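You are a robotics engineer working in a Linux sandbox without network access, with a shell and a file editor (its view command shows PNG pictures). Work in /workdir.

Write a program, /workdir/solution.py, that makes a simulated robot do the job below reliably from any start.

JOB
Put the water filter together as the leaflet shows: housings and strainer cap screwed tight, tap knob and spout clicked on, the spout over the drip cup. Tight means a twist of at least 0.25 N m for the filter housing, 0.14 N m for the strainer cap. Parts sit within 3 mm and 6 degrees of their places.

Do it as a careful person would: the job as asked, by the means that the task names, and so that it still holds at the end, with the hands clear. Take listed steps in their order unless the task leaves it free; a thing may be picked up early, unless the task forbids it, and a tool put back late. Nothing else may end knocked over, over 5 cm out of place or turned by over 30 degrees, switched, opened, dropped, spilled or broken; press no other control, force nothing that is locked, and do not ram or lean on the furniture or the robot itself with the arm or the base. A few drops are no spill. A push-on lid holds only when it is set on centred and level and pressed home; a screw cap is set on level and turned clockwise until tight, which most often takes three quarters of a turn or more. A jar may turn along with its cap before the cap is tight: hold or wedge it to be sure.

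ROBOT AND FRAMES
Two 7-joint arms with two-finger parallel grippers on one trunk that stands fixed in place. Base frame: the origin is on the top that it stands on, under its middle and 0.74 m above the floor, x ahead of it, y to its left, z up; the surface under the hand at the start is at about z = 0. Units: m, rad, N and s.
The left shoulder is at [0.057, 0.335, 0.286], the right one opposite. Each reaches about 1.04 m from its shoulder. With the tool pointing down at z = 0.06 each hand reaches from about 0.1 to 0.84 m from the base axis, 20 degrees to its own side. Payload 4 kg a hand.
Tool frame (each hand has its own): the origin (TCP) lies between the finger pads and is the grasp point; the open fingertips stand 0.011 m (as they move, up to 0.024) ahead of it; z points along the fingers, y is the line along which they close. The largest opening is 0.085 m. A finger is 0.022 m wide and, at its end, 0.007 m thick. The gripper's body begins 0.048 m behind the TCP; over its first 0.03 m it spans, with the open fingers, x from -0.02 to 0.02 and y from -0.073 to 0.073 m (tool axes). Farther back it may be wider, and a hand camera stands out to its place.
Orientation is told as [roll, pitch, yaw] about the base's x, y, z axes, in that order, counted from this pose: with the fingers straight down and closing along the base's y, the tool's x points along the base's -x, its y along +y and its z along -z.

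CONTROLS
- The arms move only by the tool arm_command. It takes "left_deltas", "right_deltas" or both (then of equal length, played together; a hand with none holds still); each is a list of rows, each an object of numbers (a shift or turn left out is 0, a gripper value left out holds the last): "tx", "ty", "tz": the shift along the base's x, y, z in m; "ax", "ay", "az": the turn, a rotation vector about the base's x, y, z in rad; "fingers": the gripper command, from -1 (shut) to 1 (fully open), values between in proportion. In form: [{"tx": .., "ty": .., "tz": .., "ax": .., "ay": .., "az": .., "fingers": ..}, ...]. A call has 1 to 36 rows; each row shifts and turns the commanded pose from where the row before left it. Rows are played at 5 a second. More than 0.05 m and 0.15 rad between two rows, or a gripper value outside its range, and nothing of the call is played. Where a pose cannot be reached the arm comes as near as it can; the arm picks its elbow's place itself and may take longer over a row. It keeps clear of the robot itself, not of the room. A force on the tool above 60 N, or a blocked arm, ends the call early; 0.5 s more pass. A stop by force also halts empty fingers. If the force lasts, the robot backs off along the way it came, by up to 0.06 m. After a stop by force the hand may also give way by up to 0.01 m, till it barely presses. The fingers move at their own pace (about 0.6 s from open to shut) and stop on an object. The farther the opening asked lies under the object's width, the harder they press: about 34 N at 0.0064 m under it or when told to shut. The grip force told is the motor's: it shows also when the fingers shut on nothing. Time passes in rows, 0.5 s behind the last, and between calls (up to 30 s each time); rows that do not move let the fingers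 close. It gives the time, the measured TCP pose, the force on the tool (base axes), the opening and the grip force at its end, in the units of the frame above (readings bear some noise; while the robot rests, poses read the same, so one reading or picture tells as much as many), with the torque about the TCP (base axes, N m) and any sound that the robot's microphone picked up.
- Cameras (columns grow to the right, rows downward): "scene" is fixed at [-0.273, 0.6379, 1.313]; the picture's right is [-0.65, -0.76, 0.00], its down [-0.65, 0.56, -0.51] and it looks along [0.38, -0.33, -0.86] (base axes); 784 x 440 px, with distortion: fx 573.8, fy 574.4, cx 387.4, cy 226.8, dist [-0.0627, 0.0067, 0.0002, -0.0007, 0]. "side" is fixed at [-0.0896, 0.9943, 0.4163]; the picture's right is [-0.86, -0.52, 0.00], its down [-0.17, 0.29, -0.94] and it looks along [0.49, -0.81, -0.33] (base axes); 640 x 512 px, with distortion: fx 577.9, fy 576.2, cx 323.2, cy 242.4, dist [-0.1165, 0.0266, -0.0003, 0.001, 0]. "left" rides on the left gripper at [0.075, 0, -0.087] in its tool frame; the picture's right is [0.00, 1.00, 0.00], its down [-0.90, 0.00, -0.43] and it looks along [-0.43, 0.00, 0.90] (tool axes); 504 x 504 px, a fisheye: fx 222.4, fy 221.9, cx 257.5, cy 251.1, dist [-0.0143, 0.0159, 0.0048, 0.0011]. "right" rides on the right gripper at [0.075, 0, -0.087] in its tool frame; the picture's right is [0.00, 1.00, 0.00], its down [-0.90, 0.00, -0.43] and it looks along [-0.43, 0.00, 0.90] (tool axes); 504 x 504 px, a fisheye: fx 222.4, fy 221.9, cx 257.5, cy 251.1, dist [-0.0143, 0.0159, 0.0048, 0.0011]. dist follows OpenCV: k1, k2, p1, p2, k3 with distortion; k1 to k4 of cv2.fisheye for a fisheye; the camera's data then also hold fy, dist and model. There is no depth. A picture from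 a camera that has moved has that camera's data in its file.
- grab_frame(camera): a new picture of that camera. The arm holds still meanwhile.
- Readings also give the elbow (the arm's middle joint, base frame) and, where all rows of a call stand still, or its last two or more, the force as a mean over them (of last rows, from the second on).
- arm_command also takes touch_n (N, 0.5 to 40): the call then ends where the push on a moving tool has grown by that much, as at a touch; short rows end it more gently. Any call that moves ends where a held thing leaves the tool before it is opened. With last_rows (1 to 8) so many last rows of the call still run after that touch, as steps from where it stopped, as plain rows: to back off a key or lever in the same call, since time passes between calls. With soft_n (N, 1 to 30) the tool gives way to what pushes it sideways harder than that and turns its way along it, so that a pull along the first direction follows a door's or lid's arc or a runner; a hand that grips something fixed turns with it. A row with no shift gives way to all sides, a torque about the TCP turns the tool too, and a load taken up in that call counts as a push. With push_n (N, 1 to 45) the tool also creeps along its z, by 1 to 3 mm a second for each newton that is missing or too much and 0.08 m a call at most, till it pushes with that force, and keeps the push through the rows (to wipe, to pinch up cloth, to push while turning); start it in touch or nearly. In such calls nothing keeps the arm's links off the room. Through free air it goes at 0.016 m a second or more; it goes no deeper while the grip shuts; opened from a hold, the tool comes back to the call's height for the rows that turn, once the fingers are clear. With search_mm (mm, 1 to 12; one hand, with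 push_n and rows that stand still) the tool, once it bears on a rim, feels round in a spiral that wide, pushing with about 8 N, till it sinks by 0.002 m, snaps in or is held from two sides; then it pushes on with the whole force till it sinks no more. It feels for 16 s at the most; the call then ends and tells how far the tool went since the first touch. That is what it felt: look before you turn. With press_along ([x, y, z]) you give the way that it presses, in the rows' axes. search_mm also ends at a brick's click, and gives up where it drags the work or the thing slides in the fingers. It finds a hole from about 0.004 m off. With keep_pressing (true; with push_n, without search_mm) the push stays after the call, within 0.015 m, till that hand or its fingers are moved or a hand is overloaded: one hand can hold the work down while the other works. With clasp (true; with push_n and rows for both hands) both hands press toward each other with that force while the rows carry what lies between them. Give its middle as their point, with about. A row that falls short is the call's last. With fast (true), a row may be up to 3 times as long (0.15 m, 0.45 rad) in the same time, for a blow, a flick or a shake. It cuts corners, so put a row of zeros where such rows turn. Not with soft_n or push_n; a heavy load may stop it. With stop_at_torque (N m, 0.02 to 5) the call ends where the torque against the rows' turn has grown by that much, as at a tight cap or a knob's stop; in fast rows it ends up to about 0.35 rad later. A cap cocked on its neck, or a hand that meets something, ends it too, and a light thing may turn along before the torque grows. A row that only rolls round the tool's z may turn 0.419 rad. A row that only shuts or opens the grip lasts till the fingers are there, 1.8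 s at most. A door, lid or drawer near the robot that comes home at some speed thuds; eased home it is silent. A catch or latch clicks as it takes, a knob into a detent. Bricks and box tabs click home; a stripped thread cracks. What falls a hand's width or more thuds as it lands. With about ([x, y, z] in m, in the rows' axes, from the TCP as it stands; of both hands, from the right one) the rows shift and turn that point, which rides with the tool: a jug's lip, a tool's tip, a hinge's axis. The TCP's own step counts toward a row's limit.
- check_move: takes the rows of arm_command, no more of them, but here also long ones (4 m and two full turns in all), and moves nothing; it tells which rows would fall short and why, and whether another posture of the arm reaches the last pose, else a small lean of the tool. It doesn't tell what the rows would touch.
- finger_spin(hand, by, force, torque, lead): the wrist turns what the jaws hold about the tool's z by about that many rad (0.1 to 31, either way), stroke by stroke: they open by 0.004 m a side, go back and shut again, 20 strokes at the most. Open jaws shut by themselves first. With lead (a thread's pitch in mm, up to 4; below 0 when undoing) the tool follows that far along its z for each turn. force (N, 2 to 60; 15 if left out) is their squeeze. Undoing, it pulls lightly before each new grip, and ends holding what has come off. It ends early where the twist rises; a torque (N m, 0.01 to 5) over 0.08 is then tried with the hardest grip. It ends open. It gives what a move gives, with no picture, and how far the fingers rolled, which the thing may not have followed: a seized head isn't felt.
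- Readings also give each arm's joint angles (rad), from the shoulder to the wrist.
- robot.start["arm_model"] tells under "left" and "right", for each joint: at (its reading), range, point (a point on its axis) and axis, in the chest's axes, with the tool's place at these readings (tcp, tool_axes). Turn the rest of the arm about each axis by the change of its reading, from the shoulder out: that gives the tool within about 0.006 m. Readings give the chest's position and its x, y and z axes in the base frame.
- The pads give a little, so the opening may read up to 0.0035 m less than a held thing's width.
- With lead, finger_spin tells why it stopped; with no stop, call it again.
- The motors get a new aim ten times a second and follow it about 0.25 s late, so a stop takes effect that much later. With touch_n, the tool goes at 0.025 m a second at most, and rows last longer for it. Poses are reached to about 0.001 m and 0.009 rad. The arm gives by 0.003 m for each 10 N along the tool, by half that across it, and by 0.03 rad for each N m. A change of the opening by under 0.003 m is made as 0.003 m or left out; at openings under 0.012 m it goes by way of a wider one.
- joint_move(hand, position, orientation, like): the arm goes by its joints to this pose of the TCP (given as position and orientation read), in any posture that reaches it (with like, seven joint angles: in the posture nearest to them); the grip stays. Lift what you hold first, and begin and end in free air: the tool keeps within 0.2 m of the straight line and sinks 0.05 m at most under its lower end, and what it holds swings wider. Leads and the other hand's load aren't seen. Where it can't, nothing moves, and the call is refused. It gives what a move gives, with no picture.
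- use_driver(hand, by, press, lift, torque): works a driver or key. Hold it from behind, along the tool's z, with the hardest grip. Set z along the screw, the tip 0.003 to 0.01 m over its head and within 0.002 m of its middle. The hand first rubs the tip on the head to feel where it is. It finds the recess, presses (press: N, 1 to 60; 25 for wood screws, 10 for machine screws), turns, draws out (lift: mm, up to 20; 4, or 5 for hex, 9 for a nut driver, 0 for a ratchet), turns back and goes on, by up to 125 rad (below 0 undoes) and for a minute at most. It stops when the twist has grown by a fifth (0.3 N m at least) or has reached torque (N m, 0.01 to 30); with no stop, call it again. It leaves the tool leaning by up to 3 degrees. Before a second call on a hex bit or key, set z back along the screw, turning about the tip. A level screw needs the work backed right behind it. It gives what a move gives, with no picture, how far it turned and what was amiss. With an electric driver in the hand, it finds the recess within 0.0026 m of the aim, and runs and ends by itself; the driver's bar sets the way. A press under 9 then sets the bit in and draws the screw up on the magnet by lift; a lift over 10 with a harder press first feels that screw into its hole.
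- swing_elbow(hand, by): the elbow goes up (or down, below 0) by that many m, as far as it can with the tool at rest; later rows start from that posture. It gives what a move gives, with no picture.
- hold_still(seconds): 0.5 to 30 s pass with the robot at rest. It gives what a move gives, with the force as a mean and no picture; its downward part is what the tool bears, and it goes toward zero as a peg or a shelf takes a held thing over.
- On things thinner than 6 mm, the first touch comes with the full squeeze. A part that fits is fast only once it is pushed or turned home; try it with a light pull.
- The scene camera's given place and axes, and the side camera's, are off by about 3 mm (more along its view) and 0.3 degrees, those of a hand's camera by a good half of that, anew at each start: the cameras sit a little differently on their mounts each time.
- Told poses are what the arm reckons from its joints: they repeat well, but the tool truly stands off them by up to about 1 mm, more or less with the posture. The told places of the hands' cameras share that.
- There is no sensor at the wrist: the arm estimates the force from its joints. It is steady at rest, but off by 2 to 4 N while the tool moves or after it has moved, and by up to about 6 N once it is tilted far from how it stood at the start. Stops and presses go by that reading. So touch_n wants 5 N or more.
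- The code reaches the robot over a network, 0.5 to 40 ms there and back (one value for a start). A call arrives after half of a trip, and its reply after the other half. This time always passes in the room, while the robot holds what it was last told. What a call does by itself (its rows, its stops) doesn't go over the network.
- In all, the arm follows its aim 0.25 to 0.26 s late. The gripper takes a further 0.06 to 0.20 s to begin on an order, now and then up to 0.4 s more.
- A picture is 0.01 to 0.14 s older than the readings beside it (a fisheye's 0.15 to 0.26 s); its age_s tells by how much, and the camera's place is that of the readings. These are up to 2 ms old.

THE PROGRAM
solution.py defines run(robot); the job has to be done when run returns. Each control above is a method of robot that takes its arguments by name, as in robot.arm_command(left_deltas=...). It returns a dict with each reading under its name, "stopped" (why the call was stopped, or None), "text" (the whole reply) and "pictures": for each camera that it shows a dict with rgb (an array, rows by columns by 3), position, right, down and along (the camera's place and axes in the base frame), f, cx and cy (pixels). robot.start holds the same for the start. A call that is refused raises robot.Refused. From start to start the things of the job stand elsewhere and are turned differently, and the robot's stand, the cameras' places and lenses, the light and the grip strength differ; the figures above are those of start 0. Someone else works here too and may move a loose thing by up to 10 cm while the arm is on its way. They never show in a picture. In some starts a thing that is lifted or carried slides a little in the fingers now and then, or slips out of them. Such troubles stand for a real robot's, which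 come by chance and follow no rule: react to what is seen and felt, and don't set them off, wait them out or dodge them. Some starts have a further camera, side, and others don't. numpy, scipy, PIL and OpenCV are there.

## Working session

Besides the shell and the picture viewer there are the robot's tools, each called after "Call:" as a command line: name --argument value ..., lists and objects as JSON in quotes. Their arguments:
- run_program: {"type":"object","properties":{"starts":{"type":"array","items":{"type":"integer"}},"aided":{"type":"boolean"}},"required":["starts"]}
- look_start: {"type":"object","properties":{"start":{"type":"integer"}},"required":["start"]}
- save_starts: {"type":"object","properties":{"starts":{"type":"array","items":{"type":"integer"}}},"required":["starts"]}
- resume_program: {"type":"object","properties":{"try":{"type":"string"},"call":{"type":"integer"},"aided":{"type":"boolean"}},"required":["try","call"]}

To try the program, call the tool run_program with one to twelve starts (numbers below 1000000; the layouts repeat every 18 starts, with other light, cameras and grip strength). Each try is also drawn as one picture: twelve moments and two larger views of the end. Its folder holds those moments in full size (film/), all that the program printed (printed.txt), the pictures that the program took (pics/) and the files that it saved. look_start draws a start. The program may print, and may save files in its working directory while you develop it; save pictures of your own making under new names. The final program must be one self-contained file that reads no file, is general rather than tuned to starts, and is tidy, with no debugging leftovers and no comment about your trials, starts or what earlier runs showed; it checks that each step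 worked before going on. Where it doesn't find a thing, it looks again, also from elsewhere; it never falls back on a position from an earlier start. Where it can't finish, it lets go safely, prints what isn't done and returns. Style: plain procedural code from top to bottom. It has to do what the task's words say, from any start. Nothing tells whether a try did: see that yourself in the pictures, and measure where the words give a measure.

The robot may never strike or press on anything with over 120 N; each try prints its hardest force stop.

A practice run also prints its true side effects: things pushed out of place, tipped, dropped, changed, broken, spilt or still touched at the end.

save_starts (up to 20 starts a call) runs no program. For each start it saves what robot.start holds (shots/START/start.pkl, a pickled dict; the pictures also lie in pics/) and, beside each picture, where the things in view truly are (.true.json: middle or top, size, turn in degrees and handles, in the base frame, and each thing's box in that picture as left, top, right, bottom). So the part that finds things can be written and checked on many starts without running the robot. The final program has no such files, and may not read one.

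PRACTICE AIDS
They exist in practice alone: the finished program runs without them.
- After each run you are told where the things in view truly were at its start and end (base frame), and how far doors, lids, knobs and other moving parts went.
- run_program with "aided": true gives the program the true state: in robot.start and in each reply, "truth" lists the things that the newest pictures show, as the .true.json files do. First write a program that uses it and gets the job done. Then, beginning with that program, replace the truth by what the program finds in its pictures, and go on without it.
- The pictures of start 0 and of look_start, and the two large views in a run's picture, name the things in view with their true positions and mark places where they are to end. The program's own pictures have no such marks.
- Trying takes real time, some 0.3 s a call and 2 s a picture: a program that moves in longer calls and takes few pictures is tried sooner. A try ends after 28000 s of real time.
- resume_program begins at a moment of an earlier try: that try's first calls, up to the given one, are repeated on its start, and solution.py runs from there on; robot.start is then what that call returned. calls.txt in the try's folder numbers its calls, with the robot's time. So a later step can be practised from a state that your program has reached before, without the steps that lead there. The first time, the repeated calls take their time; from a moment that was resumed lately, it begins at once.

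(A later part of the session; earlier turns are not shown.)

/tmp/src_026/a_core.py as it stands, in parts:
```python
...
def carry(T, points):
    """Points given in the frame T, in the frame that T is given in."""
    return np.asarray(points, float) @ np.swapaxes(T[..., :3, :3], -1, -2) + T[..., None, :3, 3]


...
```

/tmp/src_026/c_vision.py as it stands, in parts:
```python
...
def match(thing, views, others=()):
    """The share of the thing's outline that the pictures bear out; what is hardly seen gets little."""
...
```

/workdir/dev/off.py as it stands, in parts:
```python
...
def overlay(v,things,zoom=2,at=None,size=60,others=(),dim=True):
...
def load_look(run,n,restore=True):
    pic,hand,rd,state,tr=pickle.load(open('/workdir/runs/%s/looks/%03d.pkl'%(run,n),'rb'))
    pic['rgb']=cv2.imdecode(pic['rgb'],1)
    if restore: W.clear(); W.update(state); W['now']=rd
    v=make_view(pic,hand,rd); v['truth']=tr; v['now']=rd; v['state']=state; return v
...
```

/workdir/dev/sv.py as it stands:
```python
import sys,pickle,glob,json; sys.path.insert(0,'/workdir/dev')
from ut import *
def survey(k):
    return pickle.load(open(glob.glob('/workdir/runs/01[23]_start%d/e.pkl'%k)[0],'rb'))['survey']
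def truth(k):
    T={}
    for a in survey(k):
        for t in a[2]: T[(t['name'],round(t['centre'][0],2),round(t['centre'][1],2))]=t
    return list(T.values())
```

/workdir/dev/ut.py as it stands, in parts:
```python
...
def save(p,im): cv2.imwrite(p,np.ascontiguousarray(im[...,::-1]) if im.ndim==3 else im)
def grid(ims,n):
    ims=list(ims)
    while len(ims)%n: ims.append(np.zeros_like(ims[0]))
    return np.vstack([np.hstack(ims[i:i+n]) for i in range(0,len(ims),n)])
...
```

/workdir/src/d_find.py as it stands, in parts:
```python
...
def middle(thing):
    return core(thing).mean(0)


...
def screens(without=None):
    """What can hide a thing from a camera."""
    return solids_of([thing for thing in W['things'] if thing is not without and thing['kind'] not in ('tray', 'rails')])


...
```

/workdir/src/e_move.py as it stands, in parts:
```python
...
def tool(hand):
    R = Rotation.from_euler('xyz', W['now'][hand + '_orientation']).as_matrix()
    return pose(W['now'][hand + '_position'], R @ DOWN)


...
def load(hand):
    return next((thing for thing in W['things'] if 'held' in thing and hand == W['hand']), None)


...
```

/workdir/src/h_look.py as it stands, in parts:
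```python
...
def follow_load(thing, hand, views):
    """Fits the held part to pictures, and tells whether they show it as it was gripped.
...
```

Call:
run_program --starts '[53,54,55,56,57,58,59,60,61,62,63,64]' --aided true

```text
start 53: the program ran to its end; ended at 364 s after 186 calls; force stops 0; side effects: none; picture: runs/028_start53/film.png
truly, at the start (base frame, m): water filter base middle [0.254, -0.192, 0.029], turned 100.0 degrees; sealing ring middle [0.2, 0.21, 0.015], turned -90.0 degrees; sediment cartridge middle [0.305, 0.105, 0.052], turned 75.0 degrees; sealing ring middle [0.2, 0.122, 0.015], turned -90.0 degrees; carbon cartridge middle [0.05, -0.603, 0.048], turned -119.0 degrees; sealing ring middle [0.2, -0.465, 0.015], turned -90.0 degrees; mineral cartridge middle [0.068, 0.048, 0.048], turned -93.0 degrees; mesh strainer middle [0.059, -0.129, 0.016], turned 74.0 degrees; drip cup middle [0.1, -0.431, 0.012], turned -22.0 degrees; filter housing middle [0.489, 0.161, 0.027], turned -125.0 degrees; filter housing middle [0.374, 0.064, 0.031], turned 179.0 degrees; filter housing middle [0.547, -0.534, 0.027], turned 95.0 degrees; strainer cap middle [0.307, 0.331, 0.015], turned -50.0 degrees; spout middle [0.353, -0.58, 0.071], turned -90.0 degrees; tap knob middle [0.261, -0.551, 0.015], turned -4.0 degrees; water filter leaflet middle [0.542, -0.19, 0.133], turned -90.0 degrees
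truly, at the end (base frame, m): water filter base middle [0.254, -0.192, 0.029], turned 100.0 degrees; sealing ring middle [0.227, -0.238, 0.039], turned 119.0 degrees; sediment cartridge middle [0.305, 0.105, 0.052], turned 75.0 degrees; sealing ring middle [0.242, -0.317, 0.039], turned 29.0 degrees; carbon cartridge middle [0.05, -0.603, 0.048], turned -119.0 degrees; sealing ring middle [0.214, -0.159, 0.039], turned -129.0 degrees; mineral cartridge middle [0.068, 0.048, 0.048], turned -93.0 degrees; mesh strainer middle [0.059, -0.129, 0.016], turned 74.0 degrees; drip cup middle [0.1, -0.431, 0.012], turned -22.0 degrees; filter housing middle [0.489, 0.161, 0.027], turned -125.0 degrees; filter housing middle [0.374, 0.064, 0.031], turned 175.0 degrees; filter housing middle [0.547, -0.534, 0.027], turned 95.0 degrees; strainer cap middle [0.307, 0.331, 0.015], turned -50.0 degrees; spout middle [0.353, -0.58, 0.071], turned -90.0 degrees; tap knob middle [0.261, -0.551, 0.015], turned -4.0 degrees
The water filter is put together.
sim 364 s, cpu 43 s, 172 MB, 186 calls

start 54: the program ran to its end; ended at 362 s after 181 calls; force stops 0; side effects: none; picture: runs/028_start54/film.png
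truly, at the start (base frame, m): water filter base middle [0.334, 0.061, 0.029], turned -79.0 degrees; sealing ring middle [0.25, 0.46, 0.015], turned -90.0 degrees; sediment cartridge middle [0.382, 0.346, 0.052], turned -55.0 degrees; sealing ring middle [0.25, 0.372, 0.015], turned -90.0 degrees; carbon cartridge middle [0.413, -0.25, 0.052], turned 2.0 degrees; sealing ring middle [0.228, -0.208, 0.015], turned -85.0 degrees; mineral cartridge middle [0.4, 0.455, 0.052], turned -56.0 degrees; mesh strainer middle [0.392, 0.525, 0.016], turned -93.0 degrees; drip cup middle [0.55, -0.222, 0.012], turned 90.0 degrees; filter housing middle [0.586, 0.382, 0.027], turned -34.0 degrees; filter housing middle [0.138, 0.477, 0.027], turned -111.0 degrees; filter housing middle [0.383, -0.453, 0.027], turned -33.0 degrees; strainer cap middle [0.179, 0.16, 0.015], turned 72.0 degrees; spout middle [0.389, -0.31, 0.071], turned -85.0 degrees; tap knob middle [0.366, -0.262, 0.015], turned 9.0 degrees; water filter leaflet middle [0.603, 0.064, 0.133], turned -89.0 degrees
truly, at the end (base frame, m): water filter base middle [0.334, 0.061, 0.029], turned -79.0 degrees; sealing ring middle [0.36, 0.108, 0.039], turned -78.0 degrees; sediment cartridge middle [0.382, 0.346, 0.052], turned -55.0 degrees; sealing ring middle [0.346, 0.186, 0.039], turned -19.0 degrees; carbon cartridge middle [0.413, -0.25, 0.052], turned 2.0 degrees; sealing ring middle [0.374, 0.027, 0.039], turned -78.0 degrees; mineral cartridge middle [0.4, 0.455, 0.052], turned -56.0 degrees; mesh strainer middle [0.392, 0.525, 0.016], turned -93.0 degrees; drip cup middle [0.55, -0.222, 0.012], turned 90.0 degrees; filter housing middle [0.586, 0.382, 0.027], turned -34.0 degrees; filter housing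 middle [0.138, 0.477, 0.027], turned -111.0 degrees; filter housing middle [0.383, -0.453, 0.027], turned -33.0 degrees; strainer cap middle [0.179, 0.16, 0.015], turned 72.0 degrees; spout middle [0.389, -0.31, 0.071], turned -85.0 degrees; tap knob middle [0.366, -0.262, 0.015], turned 9.0 degrees
The water filter is put together.
sim 362 s, cpu 45 s, 174 MB, 181 calls

start 55: the program ran to its end; ended at 380 s after 191 calls; force stops 0; side effects: none; picture: runs/028_start55/film.png
truly, at the start (base frame, m): water filter base middle [0.35, 0.067, 0.029], turned -92.0 degrees; sealing ring middle [0.248, 0.452, 0.015], turned -93.0 degrees; sediment cartridge middle [0.312, 0.388, 0.052], turned 48.0 degrees; sealing ring middle [0.243, 0.364, 0.015], turned -93.0 degrees; carbon cartridge middle [0.285, -0.382, 0.052], turned 104.0 degrees; sealing ring middle [0.256, -0.239, 0.015], turned -89.0 degrees; mineral cartridge middle [0.19, 0.547, 0.048], turned 38.0 degrees; mesh strainer middle [0.173, 0.455, 0.008], turned -114.0 degrees; drip cup middle [0.176, -0.005, 0.012], turned -17.0 degrees; filter housing middle [0.295, 0.579, 0.027], turned 141.0 degrees; filter housing middle [0.58, 0.353, 0.027], turned 75.0 degrees; filter housing middle [0.153, -0.177, 0.027], turned -89.0 degrees; strainer cap middle [0.176, 0.138, 0.015], turned -67.0 degrees; spout middle [0.411, -0.351, 0.071], turned -89.0 degrees; tap knob middle [0.328, -0.282, 0.015], turned 17.0 degrees; water filter leaflet middle [0.592, 0.06, 0.133], turned -90.0 degrees
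truly, at the end (base frame, m): water filter base middle [0.35, 0.067, 0.029], turned -92.0 degrees; sealing ring middle [0.382, 0.025, 0.039], turned -168.0 degrees; sediment cartridge middle [0.312, 0.388, 0.052], turned 48.0 degrees; sealing ring middle [0.387, 0.186, 0.039], turned -42.0 degrees; carbon cartridge middle [0.285, -0.382, 0.052], turned 104.0 degrees; sealing ring middle [0.384, 0.106, 0.039], turned -90.0 degrees; mineral cartridge middle [0.19, 0.547, 0.048], turned 38.0 degrees; mesh strainer middle [0.173, 0.455, 0.008], turned -114.0 degrees; drip cup middle [0.176, -0.005, 0.012], turned -17.0 degrees; filter housing middle [0.295, 0.579, 0.027], turned 141.0 degrees; filter housing middle [0.58, 0.353, 0.027], turned 75.0 degrees; filter housing middle [0.153, -0.177, 0.027], turned -89.0 degrees; strainer cap middle [0.176, 0.138, 0.015], turned -67.0 degrees; spout middle [0.411, -0.351, 0.071], turned -89.0 degrees; tap knob middle [0.328, -0.282, 0.015], turned 17.0 degrees
The water filter is put together.
sim 380 s, cpu 45 s, 171 MB, 191 calls

start 56: the program ran to its end; ended at 375 s after 190 calls; force stops 0; side effects: none; picture: runs/028_start56/film.png
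truly, at the start (base frame, m): water filter base middle [0.342, -0.14, 0.029], turned -90.0 degrees; sealing ring middle [0.25, 0.26, 0.015], turned -90.0 degrees; sediment cartridge middle [0.359, 0.172, 0.052], turned 175.0 degrees; sealing ring middle [0.25, 0.172, 0.015], turned -90.0 degrees; carbon cartridge middle [0.261, -0.502, 0.052], turned 32.0 degrees; sealing ring middle [0.25, -0.415, 0.015], turned -90.0 degrees; mineral cartridge middle [0.314, 0.349, 0.048], turned 74.0 degrees; mesh strainer middle [0.326, 0.118, 0.02], turned 24.0 degrees; drip cup middle [0.159, -0.601, 0.012], turned -8.0 degrees; filter housing middle [0.533, 0.216, 0.027], turned -101.0 degrees; filter housing middle [0.199, -0.027, 0.027], turned -103.0 degrees; filter housing middle [0.174, -0.223, 0.027], turned 111.0 degrees; strainer cap middle [0.581, 0.334, 0.015], turned 52.0 degrees; spout middle [0.403, -0.53, 0.071], turned -90.0 degrees; tap knob middle [0.333, -0.411, 0.015], turned -100.0 degrees; water filter leaflet middle [0.604, -0.091, 0.133], turned -91.0 degrees
truly, at the end (base frame, m): water filter base middle [0.342, -0.14, 0.029], turned -90.0 degrees; sealing ring middle [0.375, -0.099, 0.039], turned 156.0 degrees; sediment cartridge middle [0.359, 0.172, 0.052], turned 175.0 degrees; sealing ring middle [0.377, -0.021, 0.039], turned -67.0 degrees; carbon cartridge middle [0.261, -0.502, 0.052], turned 32.0 degrees; sealing ring middle [0.375, -0.179, 0.039], turned -141.0 degrees; mineral cartridge middle [0.314, 0.349, 0.048], turned 74.0 degrees; mesh strainer middle [0.326, 0.118, 0.02], turned 24.0 degrees; drip cup middle [0.159, -0.601, 0.012], turned -8.0 degrees; filter housing middle [0.533, 0.216, 0.027], turned -101.0 degrees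; filter housing middle [0.199, -0.027, 0.027], turned -103.0 degrees; filter housing middle [0.174, -0.223, 0.027], turned 111.0 degrees; strainer cap middle [0.581, 0.334, 0.015], turned 52.0 degrees; spout middle [0.403, -0.53, 0.071], turned -90.0 degrees; tap knob middle [0.333, -0.411, 0.015], turned -100.0 degrees
The water filter is put together.
sim 375 s, cpu 45 s, 179 MB, 190 calls

start 57: the program ran to its end; ended at 353 s after 180 calls; force stops 0; side effects: none; picture: runs/028_start57/film.png
truly, at the start (base frame, m): water filter base middle [0.343, -0.148, 0.029], turned -87.0 degrees; sealing ring middle [0.242, 0.25, 0.015], turned -88.0 degrees; sediment cartridge middle [0.343, 0.197, 0.052], turned -175.0 degrees; sealing ring middle [0.245, 0.162, 0.015], turned -88.0 degrees; carbon cartridge middle [0.202, -0.227, 0.048], turned -155.0 degrees; sealing ring middle [0.25, -0.415, 0.015], turned -90.0 degrees; mineral cartridge middle [0.174, -0.12, 0.048], turned -4.0 degrees; mesh strainer middle [0.454, 0.096, 0.02], turned -42.0 degrees; drip cup middle [0.299, -0.541, 0.016], turned -115.0 degrees; filter housing middle [0.211, 0.367, 0.027], turned -34.0 degrees; filter housing middle [0.384, 0.37, 0.027], turned -1.0 degrees; filter housing middle [0.31, -0.665, 0.027], turned -14.0 degrees; strainer cap middle [0.406, 0.257, 0.019], turned -25.0 degrees; spout middle [0.403, -0.53, 0.071], turned -90.0 degrees; tap knob middle [0.371, -0.467, 0.015], turned 4.0 degrees; water filter leaflet middle [0.603, -0.087, 0.133], turned -89.0 degrees
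truly, at the end (base frame, m): water filter base middle [0.343, -0.148, 0.029], turned -87.0 degrees; sealing ring middle [0.374, -0.106, 0.039], turned 152.0 degrees; sediment cartridge middle [0.343, 0.197, 0.052], turned -175.0 degrees; sealing ring middle [0.371, -0.026, 0.039], turned 98.0 degrees; carbon cartridge middle [0.202, -0.227, 0.048], turned -155.0 degrees; sealing ring middle [0.379, -0.187, 0.039], turned -127.0 degrees; mineral cartridge middle [0.174, -0.12, 0.048], turned -4.0 degrees; mesh strainer middle [0.454, 0.096, 0.02], turned -42.0 degrees; drip cup middle [0.299, -0.541, 0.016], turned -115.0 degrees; filter housing middle [0.211, 0.367, 0.027], turned -34.0 degrees; filter housing middle [0.384, 0.37, 0.027], turned -1.0 degrees; filter housing middle [0.31, -0.665, 0.027], turned -14.0 degrees; strainer cap middle [0.406, 0.257, 0.019], turned -25.0 degrees; spout middle [0.403, -0.53, 0.071], turned -90.0 degrees; tap knob middle [0.371, -0.467, 0.015], turned 4.0 degrees
The water filter is put together.
sim 353 s, cpu 45 s, 175 MB, 180 calls

start 58: the program ran to its end; ended at 348 s after 178 calls; force stops 0; side effects: none; picture: runs/028_start58/film.png
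truly, at the start (base frame, m): water filter base middle [0.287, -0.172, 0.029], turned -88.0 degrees; sealing ring middle [0.193, 0.249, 0.015], turned -91.0 degrees; sediment cartridge middle [0.284, 0.172, 0.052], turned -91.0 degrees; sealing ring middle [0.191, 0.161, 0.015], turned -91.0 degrees; carbon cartridge middle [0.213, -0.635, 0.052], turned 150.0 degrees; sealing ring middle [0.175, -0.502, 0.015], turned -87.0 degrees; mineral cartridge middle [0.108, -0.032, 0.048], turned 41.0 degrees; mesh strainer middle [0.521, 0.227, 0.016], turned 33.0 degrees; drip cup middle [0.557, -0.558, 0.012], turned 136.0 degrees; filter housing middle [0.282, 0.347, 0.027], turned 170.0 degrees; filter housing middle [0.323, 0.256, 0.031], turned 153.0 degrees; filter housing middle [0.357, -0.541, 0.031], turned -171.0 degrees; strainer cap middle [0.162, -0.123, 0.015], turned 49.0 degrees; spout middle [0.334, -0.608, 0.071], turned -87.0 degrees; tap knob middle [0.263, -0.508, 0.015], turned -161.0 degrees; water filter leaflet middle [0.516, -0.204, 0.133], turned -89.0 degrees
truly, at the end (base frame, m): water filter base middle [0.287, -0.171, 0.029], turned -88.0 degrees; sealing ring middle [0.32, -0.131, 0.039], turned 133.0 degrees; sediment cartridge middle [0.284, 0.172, 0.052], turned -91.0 degrees; sealing ring middle [0.318, -0.05, 0.039], turned -68.0 degrees; carbon cartridge middle [0.213, -0.635, 0.052], turned 150.0 degrees; sealing ring middle [0.321, -0.211, 0.039], turned -31.0 degrees; mineral cartridge middle [0.108, -0.032, 0.048], turned 41.0 degrees; mesh strainer middle [0.521, 0.227, 0.016], turned 33.0 degrees; drip cup middle [0.557, -0.558, 0.012], turned 136.0 degrees; filter housing middle [0.282, 0.347, 0.027], turned 170.0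 degrees; filter housing middle [0.323, 0.256, 0.031], turned 146.0 degrees; filter housing middle [0.357, -0.541, 0.031], turned -171.0 degrees; strainer cap middle [0.162, -0.123, 0.015], turned 49.0 degrees; spout middle [0.334, -0.608, 0.071], turned -87.0 degrees; tap knob middle [0.263, -0.508, 0.015], turned -161.0 degrees
The water filter is put together.
sim 348 s, cpu 43 s, 173 MB, 178 calls

start 59: the program ran to its end; ended at 313 s after 161 calls; force stops 0; side effects: none; picture: runs/028_start59/film.png
truly, at the start (base frame, m): water filter base middle [0.342, -0.14, 0.029], turned -90.0 degrees; sealing ring middle [0.25, 0.26, 0.015], turned -90.0 degrees; sediment cartridge middle [0.354, 0.216, 0.052], turned 34.0 degrees; sealing ring middle [0.25, 0.172, 0.015], turned -90.0 degrees; carbon cartridge middle [0.187, -0.337, 0.048], turned -14.0 degrees; sealing ring middle [0.258, -0.449, 0.015], turned -91.0 degrees; mineral cartridge middle [0.087, 0.029, 0.048], turned 20.0 degrees; mesh strainer middle [0.552, 0.222, 0.016], turned 22.0 degrees; drip cup middle [0.166, -0.228, 0.012], turned -89.0 degrees; filter housing middle [0.156, -0.06, 0.027], turned 177.0 degrees; filter housing middle [0.406, 0.225, 0.031], turned -143.0 degrees; filter housing middle [0.438, -0.48, 0.031], turned -177.0 degrees; strainer cap middle [0.451, 0.131, 0.019], turned 32.0 degrees; spout middle [0.409, -0.567, 0.071], turned -91.0 degrees; tap knob middle [0.361, -0.505, 0.015], turned -114.0 degrees; water filter leaflet middle [0.595, -0.13, 0.133], turned -91.0 degrees
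truly, at the end (base frame, m): water filter base middle [0.342, -0.14, 0.029], turned -90.0 degrees; sealing ring middle [0.376, -0.099, 0.039], turned 153.0 degrees; sediment cartridge middle [0.354, 0.216, 0.052], turned 34.0 degrees; sealing ring middle [0.375, -0.02, 0.039], turned -63.0 degrees; carbon cartridge middle [0.187, -0.337, 0.048], turned -14.0 degrees; sealing ring middle [0.375, -0.181, 0.039], turned -87.0 degrees; mineral cartridge middle [0.087, 0.029, 0.048], turned 20.0 degrees; mesh strainer middle [0.552, 0.222, 0.016], turned 22.0 degrees; drip cup middle [0.166, -0.228, 0.012], turned -89.0 degrees; filter housing middle [0.156, -0.06, 0.027], turned 177.0 degrees; filter housing middle [0.406, 0.225, 0.031], turned -143.0 degrees; filter housing middle [0.438, -0.48, 0.031], turned -177.0 degrees; strainer cap middle [0.451, 0.131, 0.019], turned 32.0 degrees; spout middle [0.409, -0.567, 0.071], turned -91.0 degrees; tap knob middle [0.361, -0.505, 0.015], turned -114.0 degrees
The water filter is put together.
sim 313 s, cpu 43 s, 176 MB, 161 calls

start 60: the program ran to its end; ended at 361 s after 179 calls; force stops 0; side effects: none; picture: runs/028_start60/film.png
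truly, at the start (base frame, m): water filter base middle [0.294, -0.163, 0.029], turned 178.0 degrees; sealing ring middle [0.25, 0.26, 0.015], turned -90.0 degrees; sediment cartridge middle [0.319, 0.213, 0.052], turned 40.0 degrees; sealing ring middle [0.25, 0.172, 0.015], turned -90.0 degrees; carbon cartridge middle [0.267, -0.495, 0.052], turned 45.0 degrees; sealing ring middle [0.25, -0.415, 0.015], turned -90.0 degrees; mineral cartridge middle [0.43, 0.12, 0.052], turned 162.0 degrees; mesh strainer middle [0.392, -0.021, 0.016], turned -121.0 degrees; drip cup middle [0.555, -0.521, 0.012], turned 163.0 degrees; filter housing middle [0.408, 0.373, 0.027], turned 172.0 degrees; filter housing middle [0.302, 0.0, 0.027], turned 125.0 degrees; filter housing middle [0.383, -0.671, 0.027], turned 39.0 degrees; strainer cap middle [0.3, 0.375, 0.015], turned 3.0 degrees; spout middle [0.403, -0.53, 0.071], turned -90.0 degrees; tap knob middle [0.336, -0.418, 0.015], turned 12.0 degrees; water filter leaflet middle [0.592, -0.14, 0.133], turned -90.0 degrees
truly, at the end (base frame, m): water filter base middle [0.295, -0.163, 0.029], turned 178.0 degrees; sealing ring middle [0.254, -0.196, 0.039], turned 90.0 degrees; sediment cartridge middle [0.319, 0.213, 0.052], turned 40.0 degrees; sealing ring middle [0.414, -0.203, 0.039], turned -92.0 degrees; carbon cartridge middle [0.267, -0.495, 0.052], turned 45.0 degrees; sealing ring middle [0.333, -0.199, 0.039], turned -152.0 degrees; mineral cartridge middle [0.43, 0.12, 0.052], turned 162.0 degrees; mesh strainer middle [0.392, -0.021, 0.016], turned -121.0 degrees; drip cup middle [0.555, -0.521, 0.012], turned 163.0 degrees; filter housing middle [0.408, 0.373, 0.027], turned 172.0 degrees; filter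 housing middle [0.302, 0.0, 0.027], turned 125.0 degrees; filter housing middle [0.383, -0.671, 0.027], turned 39.0 degrees; strainer cap middle [0.3, 0.375, 0.015], turned 3.0 degrees; spout middle [0.403, -0.53, 0.071], turned -90.0 degrees; tap knob middle [0.336, -0.418, 0.015], turned 12.0 degrees
The water filter is put together.
sim 361 s, cpu 44 s, 170 MB, 179 calls

start 61: the program ran to its end; ended at 337 s after 161 calls; force stops 0; side effects: none; picture: runs/028_start61/film.png
truly, at the start (base frame, m): water filter base middle [0.289, -0.021, 0.029], turned 90.0 degrees; sealing ring middle [0.25, 0.36, 0.015], turned -90.0 degrees; sediment cartridge middle [0.331, 0.316, 0.052], turned -77.0 degrees; sealing ring middle [0.25, 0.272, 0.015], turned -90.0 degrees; carbon cartridge middle [0.222, -0.431, 0.052], turned 64.0 degrees; sealing ring middle [0.246, -0.308, 0.015], turned -89.0 degrees; mineral cartridge middle [0.443, 0.084, 0.048], turned 4.0 degrees; mesh strainer middle [0.472, 0.455, 0.016], turned -25.0 degrees; drip cup middle [0.319, -0.502, 0.012], turned 93.0 degrees; filter housing middle [0.076, 0.152, 0.027], turned 64.0 degrees; filter housing middle [0.405, 0.264, 0.031], turned 2.0 degrees; filter housing middle [0.333, -0.303, 0.031], turned -102.0 degrees; strainer cap middle [0.376, 0.479, 0.015], turned 58.0 degrees; spout middle [0.401, -0.419, 0.071], turned -89.0 degrees; tap knob middle [0.289, -0.422, 0.015], turned 147.0 degrees; water filter leaflet middle [0.604, -0.071, 0.133], turned -89.0 degrees
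truly, at the end (base frame, m): water filter base middle [0.289, -0.021, 0.029], turned 90.0 degrees; sealing ring middle [0.254, -0.061, 0.039], turned 159.0 degrees; sediment cartridge middle [0.331, 0.316, 0.052], turned -77.0 degrees; sealing ring middle [0.256, -0.14, 0.039], turned 0.0 degrees; carbon cartridge middle [0.222, -0.431, 0.052], turned 64.0 degrees; sealing ring middle [0.254, 0.02, 0.039], turned -118.0 degrees; mineral cartridge middle [0.443, 0.084, 0.048], turned 4.0 degrees; mesh strainer middle [0.472, 0.455, 0.016], turned -25.0 degrees; drip cup middle [0.319, -0.502, 0.012], turned 93.0 degrees; filter housing middle [0.076, 0.152, 0.027], turned 64.0 degrees; filter housing middle [0.405, 0.264, 0.031], turned 2.0 degrees; filter housing middle [0.333, -0.303, 0.031], turned -102.0 degrees; strainer cap middle [0.376, 0.479, 0.015], turned 58.0 degrees; spout middle [0.401, -0.419, 0.071], turned -89.0 degrees; tap knob middle [0.289, -0.422, 0.015], turned 147.0 degrees
The water filter is put together.
sim 337 s, cpu 43 s, 175 MB, 161 calls

start 62: the program ran to its end; ended at 373 s after 190 calls; force stops 0; side effects: none; picture: runs/028_start62/film.png
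truly, at the start (base frame, m): water filter base middle [0.352, -0.013, 0.029], turned -91.0 degrees; sealing ring middle [0.25, 0.36, 0.015], turned -90.0 degrees; sediment cartridge middle [0.348, 0.297, 0.052], turned -104.0 degrees; sealing ring middle [0.25, 0.272, 0.015], turned -90.0 degrees; carbon cartridge middle [0.548, -0.328, 0.048], turned -166.0 degrees; sealing ring middle [0.25, -0.315, 0.015], turned -90.0 degrees; mineral cartridge middle [0.603, 0.309, 0.048], turned 40.0 degrees; mesh strainer middle [0.297, 0.201, 0.02], turned 171.0 degrees; drip cup middle [0.149, -0.263, 0.012], turned 48.0 degrees; filter housing middle [0.424, 0.292, 0.031], turned -178.0 degrees; filter housing middle [0.397, 0.433, 0.027], turned 0.0 degrees; filter housing middle [0.409, -0.394, 0.031], turned -88.0 degrees; strainer cap middle [0.2, -0.11, 0.015], turned 86.0 degrees; spout middle [0.403, -0.43, 0.071], turned -90.0 degrees; tap knob middle [0.342, -0.332, 0.015], turned -74.0 degrees; water filter leaflet middle [0.6, -0.041, 0.133], turned -89.0 degrees
truly, at the end (base frame, m): water filter base middle [0.352, -0.013, 0.029], turned -91.0 degrees; sealing ring middle [0.388, 0.106, 0.039], turned 158.0 degrees; sediment cartridge middle [0.348, 0.297, 0.052], turned -104.0 degrees; sealing ring middle [0.386, 0.026, 0.039], turned -79.0 degrees; carbon cartridge middle [0.548, -0.328, 0.048], turned -166.0 degrees; sealing ring middle [0.385, -0.053, 0.039], turned -125.0 degrees; mineral cartridge middle [0.603, 0.309, 0.048], turned 40.0 degrees; mesh strainer middle [0.297, 0.201, 0.02], turned 171.0 degrees; drip cup middle [0.149, -0.263, 0.012], turned 48.0 degrees; filter housing middle [0.424, 0.292, 0.031], turned -178.0 degrees;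 filter housing middle [0.397, 0.433, 0.027], turned 0.0 degrees; filter housing middle [0.409, -0.394, 0.031], turned -88.0 degrees; strainer cap middle [0.2, -0.11, 0.015], turned 86.0 degrees; spout middle [0.403, -0.43, 0.071], turned -90.0 degrees; tap knob middle [0.342, -0.332, 0.015], turned -74.0 degrees
The water filter is put together.
sim 373 s, cpu 44 s, 173 MB, 190 calls

start 63: the program ran to its end; ended at 373 s after 189 calls; force stops 0; side effects: none; picture: runs/028_start63/film.png
truly, at the start (base frame, m): water filter base middle [0.337, -0.166, 0.029], turned 91.0 degrees; sealing ring middle [0.25, 0.26, 0.015], turned -90.0 degrees; sediment cartridge middle [0.327, 0.168, 0.052], turned 170.0 degrees; sealing ring middle [0.25, 0.172, 0.015], turned -90.0 degrees; carbon cartridge middle [0.176, -0.253, 0.048], turned -171.0 degrees; sealing ring middle [0.25, -0.415, 0.015], turned -90.0 degrees; mineral cartridge middle [0.502, 0.229, 0.048], turned 78.0 degrees; mesh strainer middle [0.342, 0.039, 0.016], turned 174.0 degrees; drip cup middle [0.236, -0.495, 0.016], turned 31.0 degrees; filter housing middle [0.373, 0.372, 0.027], turned -167.0 degrees; filter housing middle [0.146, 0.026, 0.027], turned 112.0 degrees; filter housing middle [0.521, -0.643, 0.027], turned -56.0 degrees; strainer cap middle [0.173, -0.159, 0.015], turned -117.0 degrees; spout middle [0.403, -0.53, 0.071], turned -90.0 degrees; tap knob middle [0.342, -0.47, 0.015], turned -90.0 degrees; water filter leaflet middle [0.605, -0.147, 0.133], turned -90.0 degrees
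truly, at the end (base frame, m): water filter base middle [0.337, -0.166, 0.029], turned 91.0 degrees; sealing ring middle [0.302, -0.207, 0.039], turned -20.0 degrees; sediment cartridge middle [0.327, 0.168, 0.052], turned 170.0 degrees; sealing ring middle [0.305, -0.286, 0.039], turned 179.0 degrees; carbon cartridge middle [0.176, -0.253, 0.048], turned -171.0 degrees; sealing ring middle [0.302, -0.126, 0.039], turned -134.0 degrees; mineral cartridge middle [0.502, 0.229, 0.048], turned 78.0 degrees; mesh strainer middle [0.342, 0.039, 0.016], turned 174.0 degrees; drip cup middle [0.236, -0.495, 0.016], turned 31.0 degrees; filter housing middle [0.373, 0.372, 0.027], turned -167.0 degrees; filter housing middle [0.146, 0.026, 0.027], turned 112.0 degrees; filter housing middle [0.521, -0.643, 0.027], turned -56.0 degrees; strainer cap middle [0.173, -0.159, 0.015], turned -117.0 degrees; spout middle [0.403, -0.53, 0.071], turned -90.0 degrees; tap knob middle [0.342, -0.47, 0.015], turned -90.0 degrees
The water filter is put together.
sim 373 s, cpu 47 s, 176 MB, 189 calls

start 64: the program ran to its end; ended at 296 s after 150 calls; force stops 0; side effects: none; picture: runs/028_start64/film.png
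truly, at the start (base frame, m): water filter base middle [0.29, -0.172, 0.029], turned 174.0 degrees; sealing ring middle [0.25, 0.26, 0.015], turned -90.0 degrees; sediment cartridge middle [0.342, 0.185, 0.052], turned -90.0 degrees; sealing ring middle [0.25, 0.172, 0.015], turned -90.0 degrees; carbon cartridge middle [0.276, -0.371, 0.048], turned 97.0 degrees; sealing ring middle [0.199, -0.46, 0.015], turned -80.0 degrees; mineral cartridge middle [0.256, -0.002, 0.048], turned 8.0 degrees; mesh strainer middle [0.29, 0.339, 0.016], turned 178.0 degrees; drip cup middle [0.348, -0.323, 0.012], turned 170.0 degrees; filter housing middle [0.452, 0.157, 0.031], turned -87.0 degrees; filter housing middle [0.356, 0.001, 0.027], turned 61.0 degrees; filter housing middle [0.406, -0.465, 0.031], turned 16.0 degrees; strainer cap middle [0.56, 0.302, 0.015], turned 148.0 degrees; spout middle [0.368, -0.548, 0.071], turned -80.0 degrees; tap knob middle [0.321, -0.47, 0.015], turned -123.0 degrees; water filter leaflet middle [0.589, -0.156, 0.133], turned -87.0 degrees
truly, at the end (base frame, m): water filter base middle [0.29, -0.172, 0.029], turned 174.0 degrees; sealing ring middle [0.326, -0.21, 0.039], turned 108.0 degrees; sediment cartridge middle [0.342, 0.185, 0.052], turned -90.0 degrees; sealing ring middle [0.405, -0.22, 0.039], turned 84.0 degrees; carbon cartridge middle [0.276, -0.371, 0.048], turned 97.0 degrees; sealing ring middle [0.245, -0.201, 0.039], turned -7.0 degrees; mineral cartridge middle [0.256, -0.002, 0.048], turned 8.0 degrees; mesh strainer middle [0.29, 0.339, 0.016], turned 178.0 degrees; drip cup middle [0.348, -0.323, 0.012], turned 170.0 degrees; filter housing middle [0.452, 0.157, 0.031], turned -88.0 degrees; filter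 housing middle [0.356, 0.001, 0.027], turned 61.0 degrees; filter housing middle [0.406, -0.465, 0.031], turned 16.0 degrees; strainer cap middle [0.56, 0.302, 0.015], turned 148.0 degrees; spout middle [0.368, -0.548, 0.071], turned -80.0 degrees; tap knob middle [0.321, -0.47, 0.015], turned -123.0 degrees
The water filter is put together.
sim 296 s, cpu 43 s, 172 MB, 150 calls
```

```bash
cd /workdir; for k in 53 54 55 56 57 58 59 60 61 62 63 64; do echo -n "$k: "; grep "<high_side\|<pick False\|>put_aside\|>find_again\|>survey\|left the\|<set_down False" runs/028_start$k/log.txt | awk '$1>100' | sed 's/.*<high_side None.*/./; s/.*<high_side \[.*tilt [0-9.]*\/\([0-9]*\).*/H\1/' | cut -c1-60 | tr '\n' ' '; echo; done
```

```text
53: H22 . . . . H22 . . . . . 
54: . . H25 . . . . . . . 
55: H23 . . . . H17 . . . . . 
56: . . H23 . . H20 . . . . . 
57: . . . . H23 . . . . . 
58: H15  195.8    #90 arm_c r 2x[ 0.1 -0.6 -4.6  0.  -0.2 -0.3] {'to . . H23 . . . . . . . 
59: . . . . H19 . . . . . 
60: . . . . H20 . . . . . 
61: . . . . . . . . . 
62: H19 . . H18 . . . . . . . 
63: . . H18 . . H15 . . . . . 
64: . . . . . . . . . 
```

```bash
cd /workdir; for k in 36 43 40; do echo == $k; grep "FAKE\|follow_load\|LOOK\|set_down\|click_home\|<put\|>pick spou" runs/026_start$k/log.txt | awk '/FAKE/{f=1} f' | sed 's/  */ /g' | cut -c1-130 | head -32; done
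```

```text
== 36
 413.2 FAKE SLIDE 8.0 mm 3.6 deg
 413.2 >pick spou right <[ 423.2 -306.3 123.7] 6deg> 0.01
 423.5 #227 LOOK 44 r
 435.4 #235 LOOK 45 r
 435.4 <follow_load True spou@[363. -65. 219.] err [3.3 0.3 4.5] tilt 1.7/4 m0.42 
 441.0 #238 LOOK 46 l
 442.1 #240 LOOK 47 r
 442.1 <follow_load True spou@[363. -65. 217.] err [2.8 0.1 2.7] tilt 1.5/4 m0.29 
 448.4 #244 LOOK 48 r
 449.2 >set_down right <[400.1 -57.3 151.2] 1deg> 0.004 0.008 True
 470.3 <set_down False 
 478.6 #254 LOOK 49 r
 478.6 <follow_load False spou@[362. -65. 219.] err [0.3 5.5 1.8] tilt 1.3/6 m0.28 
 484.4 #257 LOOK 50 l
 485.5 #259 LOOK 51 r
 485.5 <follow_load False spou@[361. -66. 210.] err [-1. 4.9 -6.8] tilt 2.8/6 m0.30 
 492.1 #263 LOOK 52 r
 492.9 >set_down right <[399. -57.8 160.2] 3deg> 0.004 0.008 True
 514.7 <set_down False 
 523.0 #273 LOOK 53 r
 523.0 <follow_load False spou@[363. -65. 226.] err [-0.4 5.2 -0.9] tilt 2.9/6 m0.27 
 528.8 #276 LOOK 54 l
 529.9 #278 LOOK 55 r
 529.9 <follow_load False spou@[362. -66. 222.] err [-1.5 4.2 -4.8] tilt 3.8/6 m0.27 
 536.3 #282 LOOK 56 r
 537.1 >set_down right <[398.6 -58.6 156.1] 3deg> 0.004 0.008 True
 540.4 <set_down True 
 540.4 >click_home right
 542.1 <click_home True 
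 547.5 <put True [cpu 3.2]
 548.5 #292 LOOK 57 r
 559.4 #296 LOOK 58 r
== 43
 561.5 FAKE SLIDE 6.2 mm 4.9 deg
 561.5 >pick spou right <[ 436. -416.7 121.9] 7deg> 0.01
 569.9 #307 LOOK 63 r
 584.4 #315 LOOK 64 r
 584.4 <follow_load False spou@[283. 109. 218.] err [-5.1 -0.7 1.7] tilt 0.3/5 m0.36 
 588.9 #318 LOOK 65 l
 590.0 #320 LOOK 66 r
 590.0 <follow_load True spou@[285. 110. 219.] err [-2.6 -0.3 3.4] tilt 3.5/5 m0.35 
 596.2 #324 LOOK 67 r
 597.0 >set_down right <[245.9 110.6 150.9] 4deg> 0.004 0.008 True
 617.9 <set_down False 
 625.0 #334 LOOK 68 r
 625.0 <follow_load False spou@[282. 109. 201.] err [ -5.5 0.2 -15. ] tilt 3.4/3 m0.36 
 629.5 #337 LOOK 69 l
 630.5 #339 LOOK 70 r
 630.5 <follow_load False spou@[284. 108. 221.] err [-3.1 -0.9 4.6] tilt 3.3/3 m0.33 
 636.7 #343 LOOK 71 r
 637.5 >set_down right <[248.4 110.4 150.7] 7deg> 0.004 0.008 True
 641.8 <set_down True 
 641.8 >click_home right
 643.5 <click_home True 
 648.4 <put True [cpu 2.3]
 649.4 #354 LOOK 72 r
 654.8 #358 LOOK 73 r
 662.6 #361 LOOK 74 r
 670.4 #364 LOOK 75 r
== 40
 357.9 FAKE SLIDE 4.6 mm 3.7 deg
 357.9 >pick spou right <[ 365.9 -603.3 120.6] 6deg> 0.01
 370.2 #209 LOOK 41 r
 383.0 #217 LOOK 42 r
 383.0 <follow_load True spou@[ 295. -302. 218.] err [ 1.3 -0.4 3.2] tilt 0.2/4 m0.27 
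 389.6 #220 LOOK 43 l
 390.7 #222 LOOK 44 r
 390.7 <follow_load True spou@[ 295. -303. 219.] err [ 1. -0.7 3.6] tilt 2.2/4 m0.26 
 397.0 #226 LOOK 45 r
 397.8 >set_down right <[ 329.4 -300.7 150.4] 2deg> 0.004 0.008 True
 402.1 <set_down True 
 402.1 >click_home right
 403.8 <click_home True 
 408.3 <put True [cpu 1.2]
 409.3 #237 LOOK 46 r
 422.0 #241 LOOK 47 r
 429.8 #244 LOOK 48 r
 437.7 #247 LOOK 49 r
```

```bash
cd /workdir; cat > dev/t65.py <<'E'
__name__='x'; exec(open('/workdir/dev/off.py').read())
np.set_printoptions(precision=1,suppress=True,linewidth=200)
ims=[]
for a in sys.argv[1:]:
    run,n=a.split(':'); n=int(n)
    v0=load_look(run,n); v1=load_look(run,n+1); hand=v1['hand']; th=load(hand)
    ok=follow_load(th,hand,[v0,v1]); T=tool(hand)
    true=dict(th,pose=T@th['true grip']) if 'true grip' in th else th
    t=[x for x in v1['truth'] if x['name']=='spout'][0]
    print(a,ok,'fit m',[round(match(th,[v],screens(th)),2) for v in (v0,v1)],'true m',[round(match(true,[v],screens(th)),2) for v in (v0,v1)],'foot err',(th['pose']-true['pose'])[:3,3]*1000,
      'true centre err',(carry(true['pose'],[(-.037,0,.068)])[0]-t['centre'])*1000)
    ims+= [overlay(v0,[th],5,middle(th),62,screens(th)),overlay(v0,[true],5,middle(th),62,screens(th)),overlay(v0,[],5,middle(th),62)]
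save(grid(ims,3),'/workdir/dev/a.png')
E
grep -n "def save\|def grid" -A6 dev/sv.py | head -30; python dev/t65.py 026_start36:46 026_start43:65
```

```text
026_start36:46 True fit m [np.float64(0.28), np.float64(0.39)] true m [np.float64(0.33), np.float64(0.4)] foot err [6.1 2.6 6.9] true centre err [ 1.4 -0.7 -1.7]
026_start43:65 True fit m [np.float64(0.32), np.float64(0.36)] true m [np.float64(0.32), np.float64(0.25)] foot err [-2.3  2.   5.6] true centre err [-2.2 -0.8 -1.3]Traceback (most recent call last):
  File "/workdir/dev/t65.py", line 13, in <module>
    save(grid(ims,3),'/workdir/dev/a.png')
    ~~~~^^^^^^^^^^^^^^^^^^^^^^^^^^^^^^^^^^
  File "/workdir/dev/ut.py", line 24, in save
    def save(p,im): cv2.imwrite(p,np.ascontiguousarray(im[...,::-1]) if im.ndim==3 else im)
                                                                        ^^^^^^^
AttributeError: 'str' object has no attribute 'ndim'
```

```bash
cd /workdir; sed -i "s#save(grid(ims,3),'/workdir/dev/a.png')#save('/workdir/dev/a.png',grid(ims,3))#" dev/t65.py; python dev/t65.py 026_start36:46 026_start43:65
```

```text
026_start36:46 True fit m [np.float64(0.28), np.float64(0.39)] true m [np.float64(0.33), np.float64(0.4)] foot err [6.1 2.6 6.9] true centre err [ 1.4 -0.7 -1.7]
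026_start43:65 True fit m [np.float64(0.32), np.float64(0.36)] true m [np.float64(0.32), np.float64(0.25)] foot err [-2.3  2.   5.6] true centre err [-2.2 -0.8 -1.3]
```

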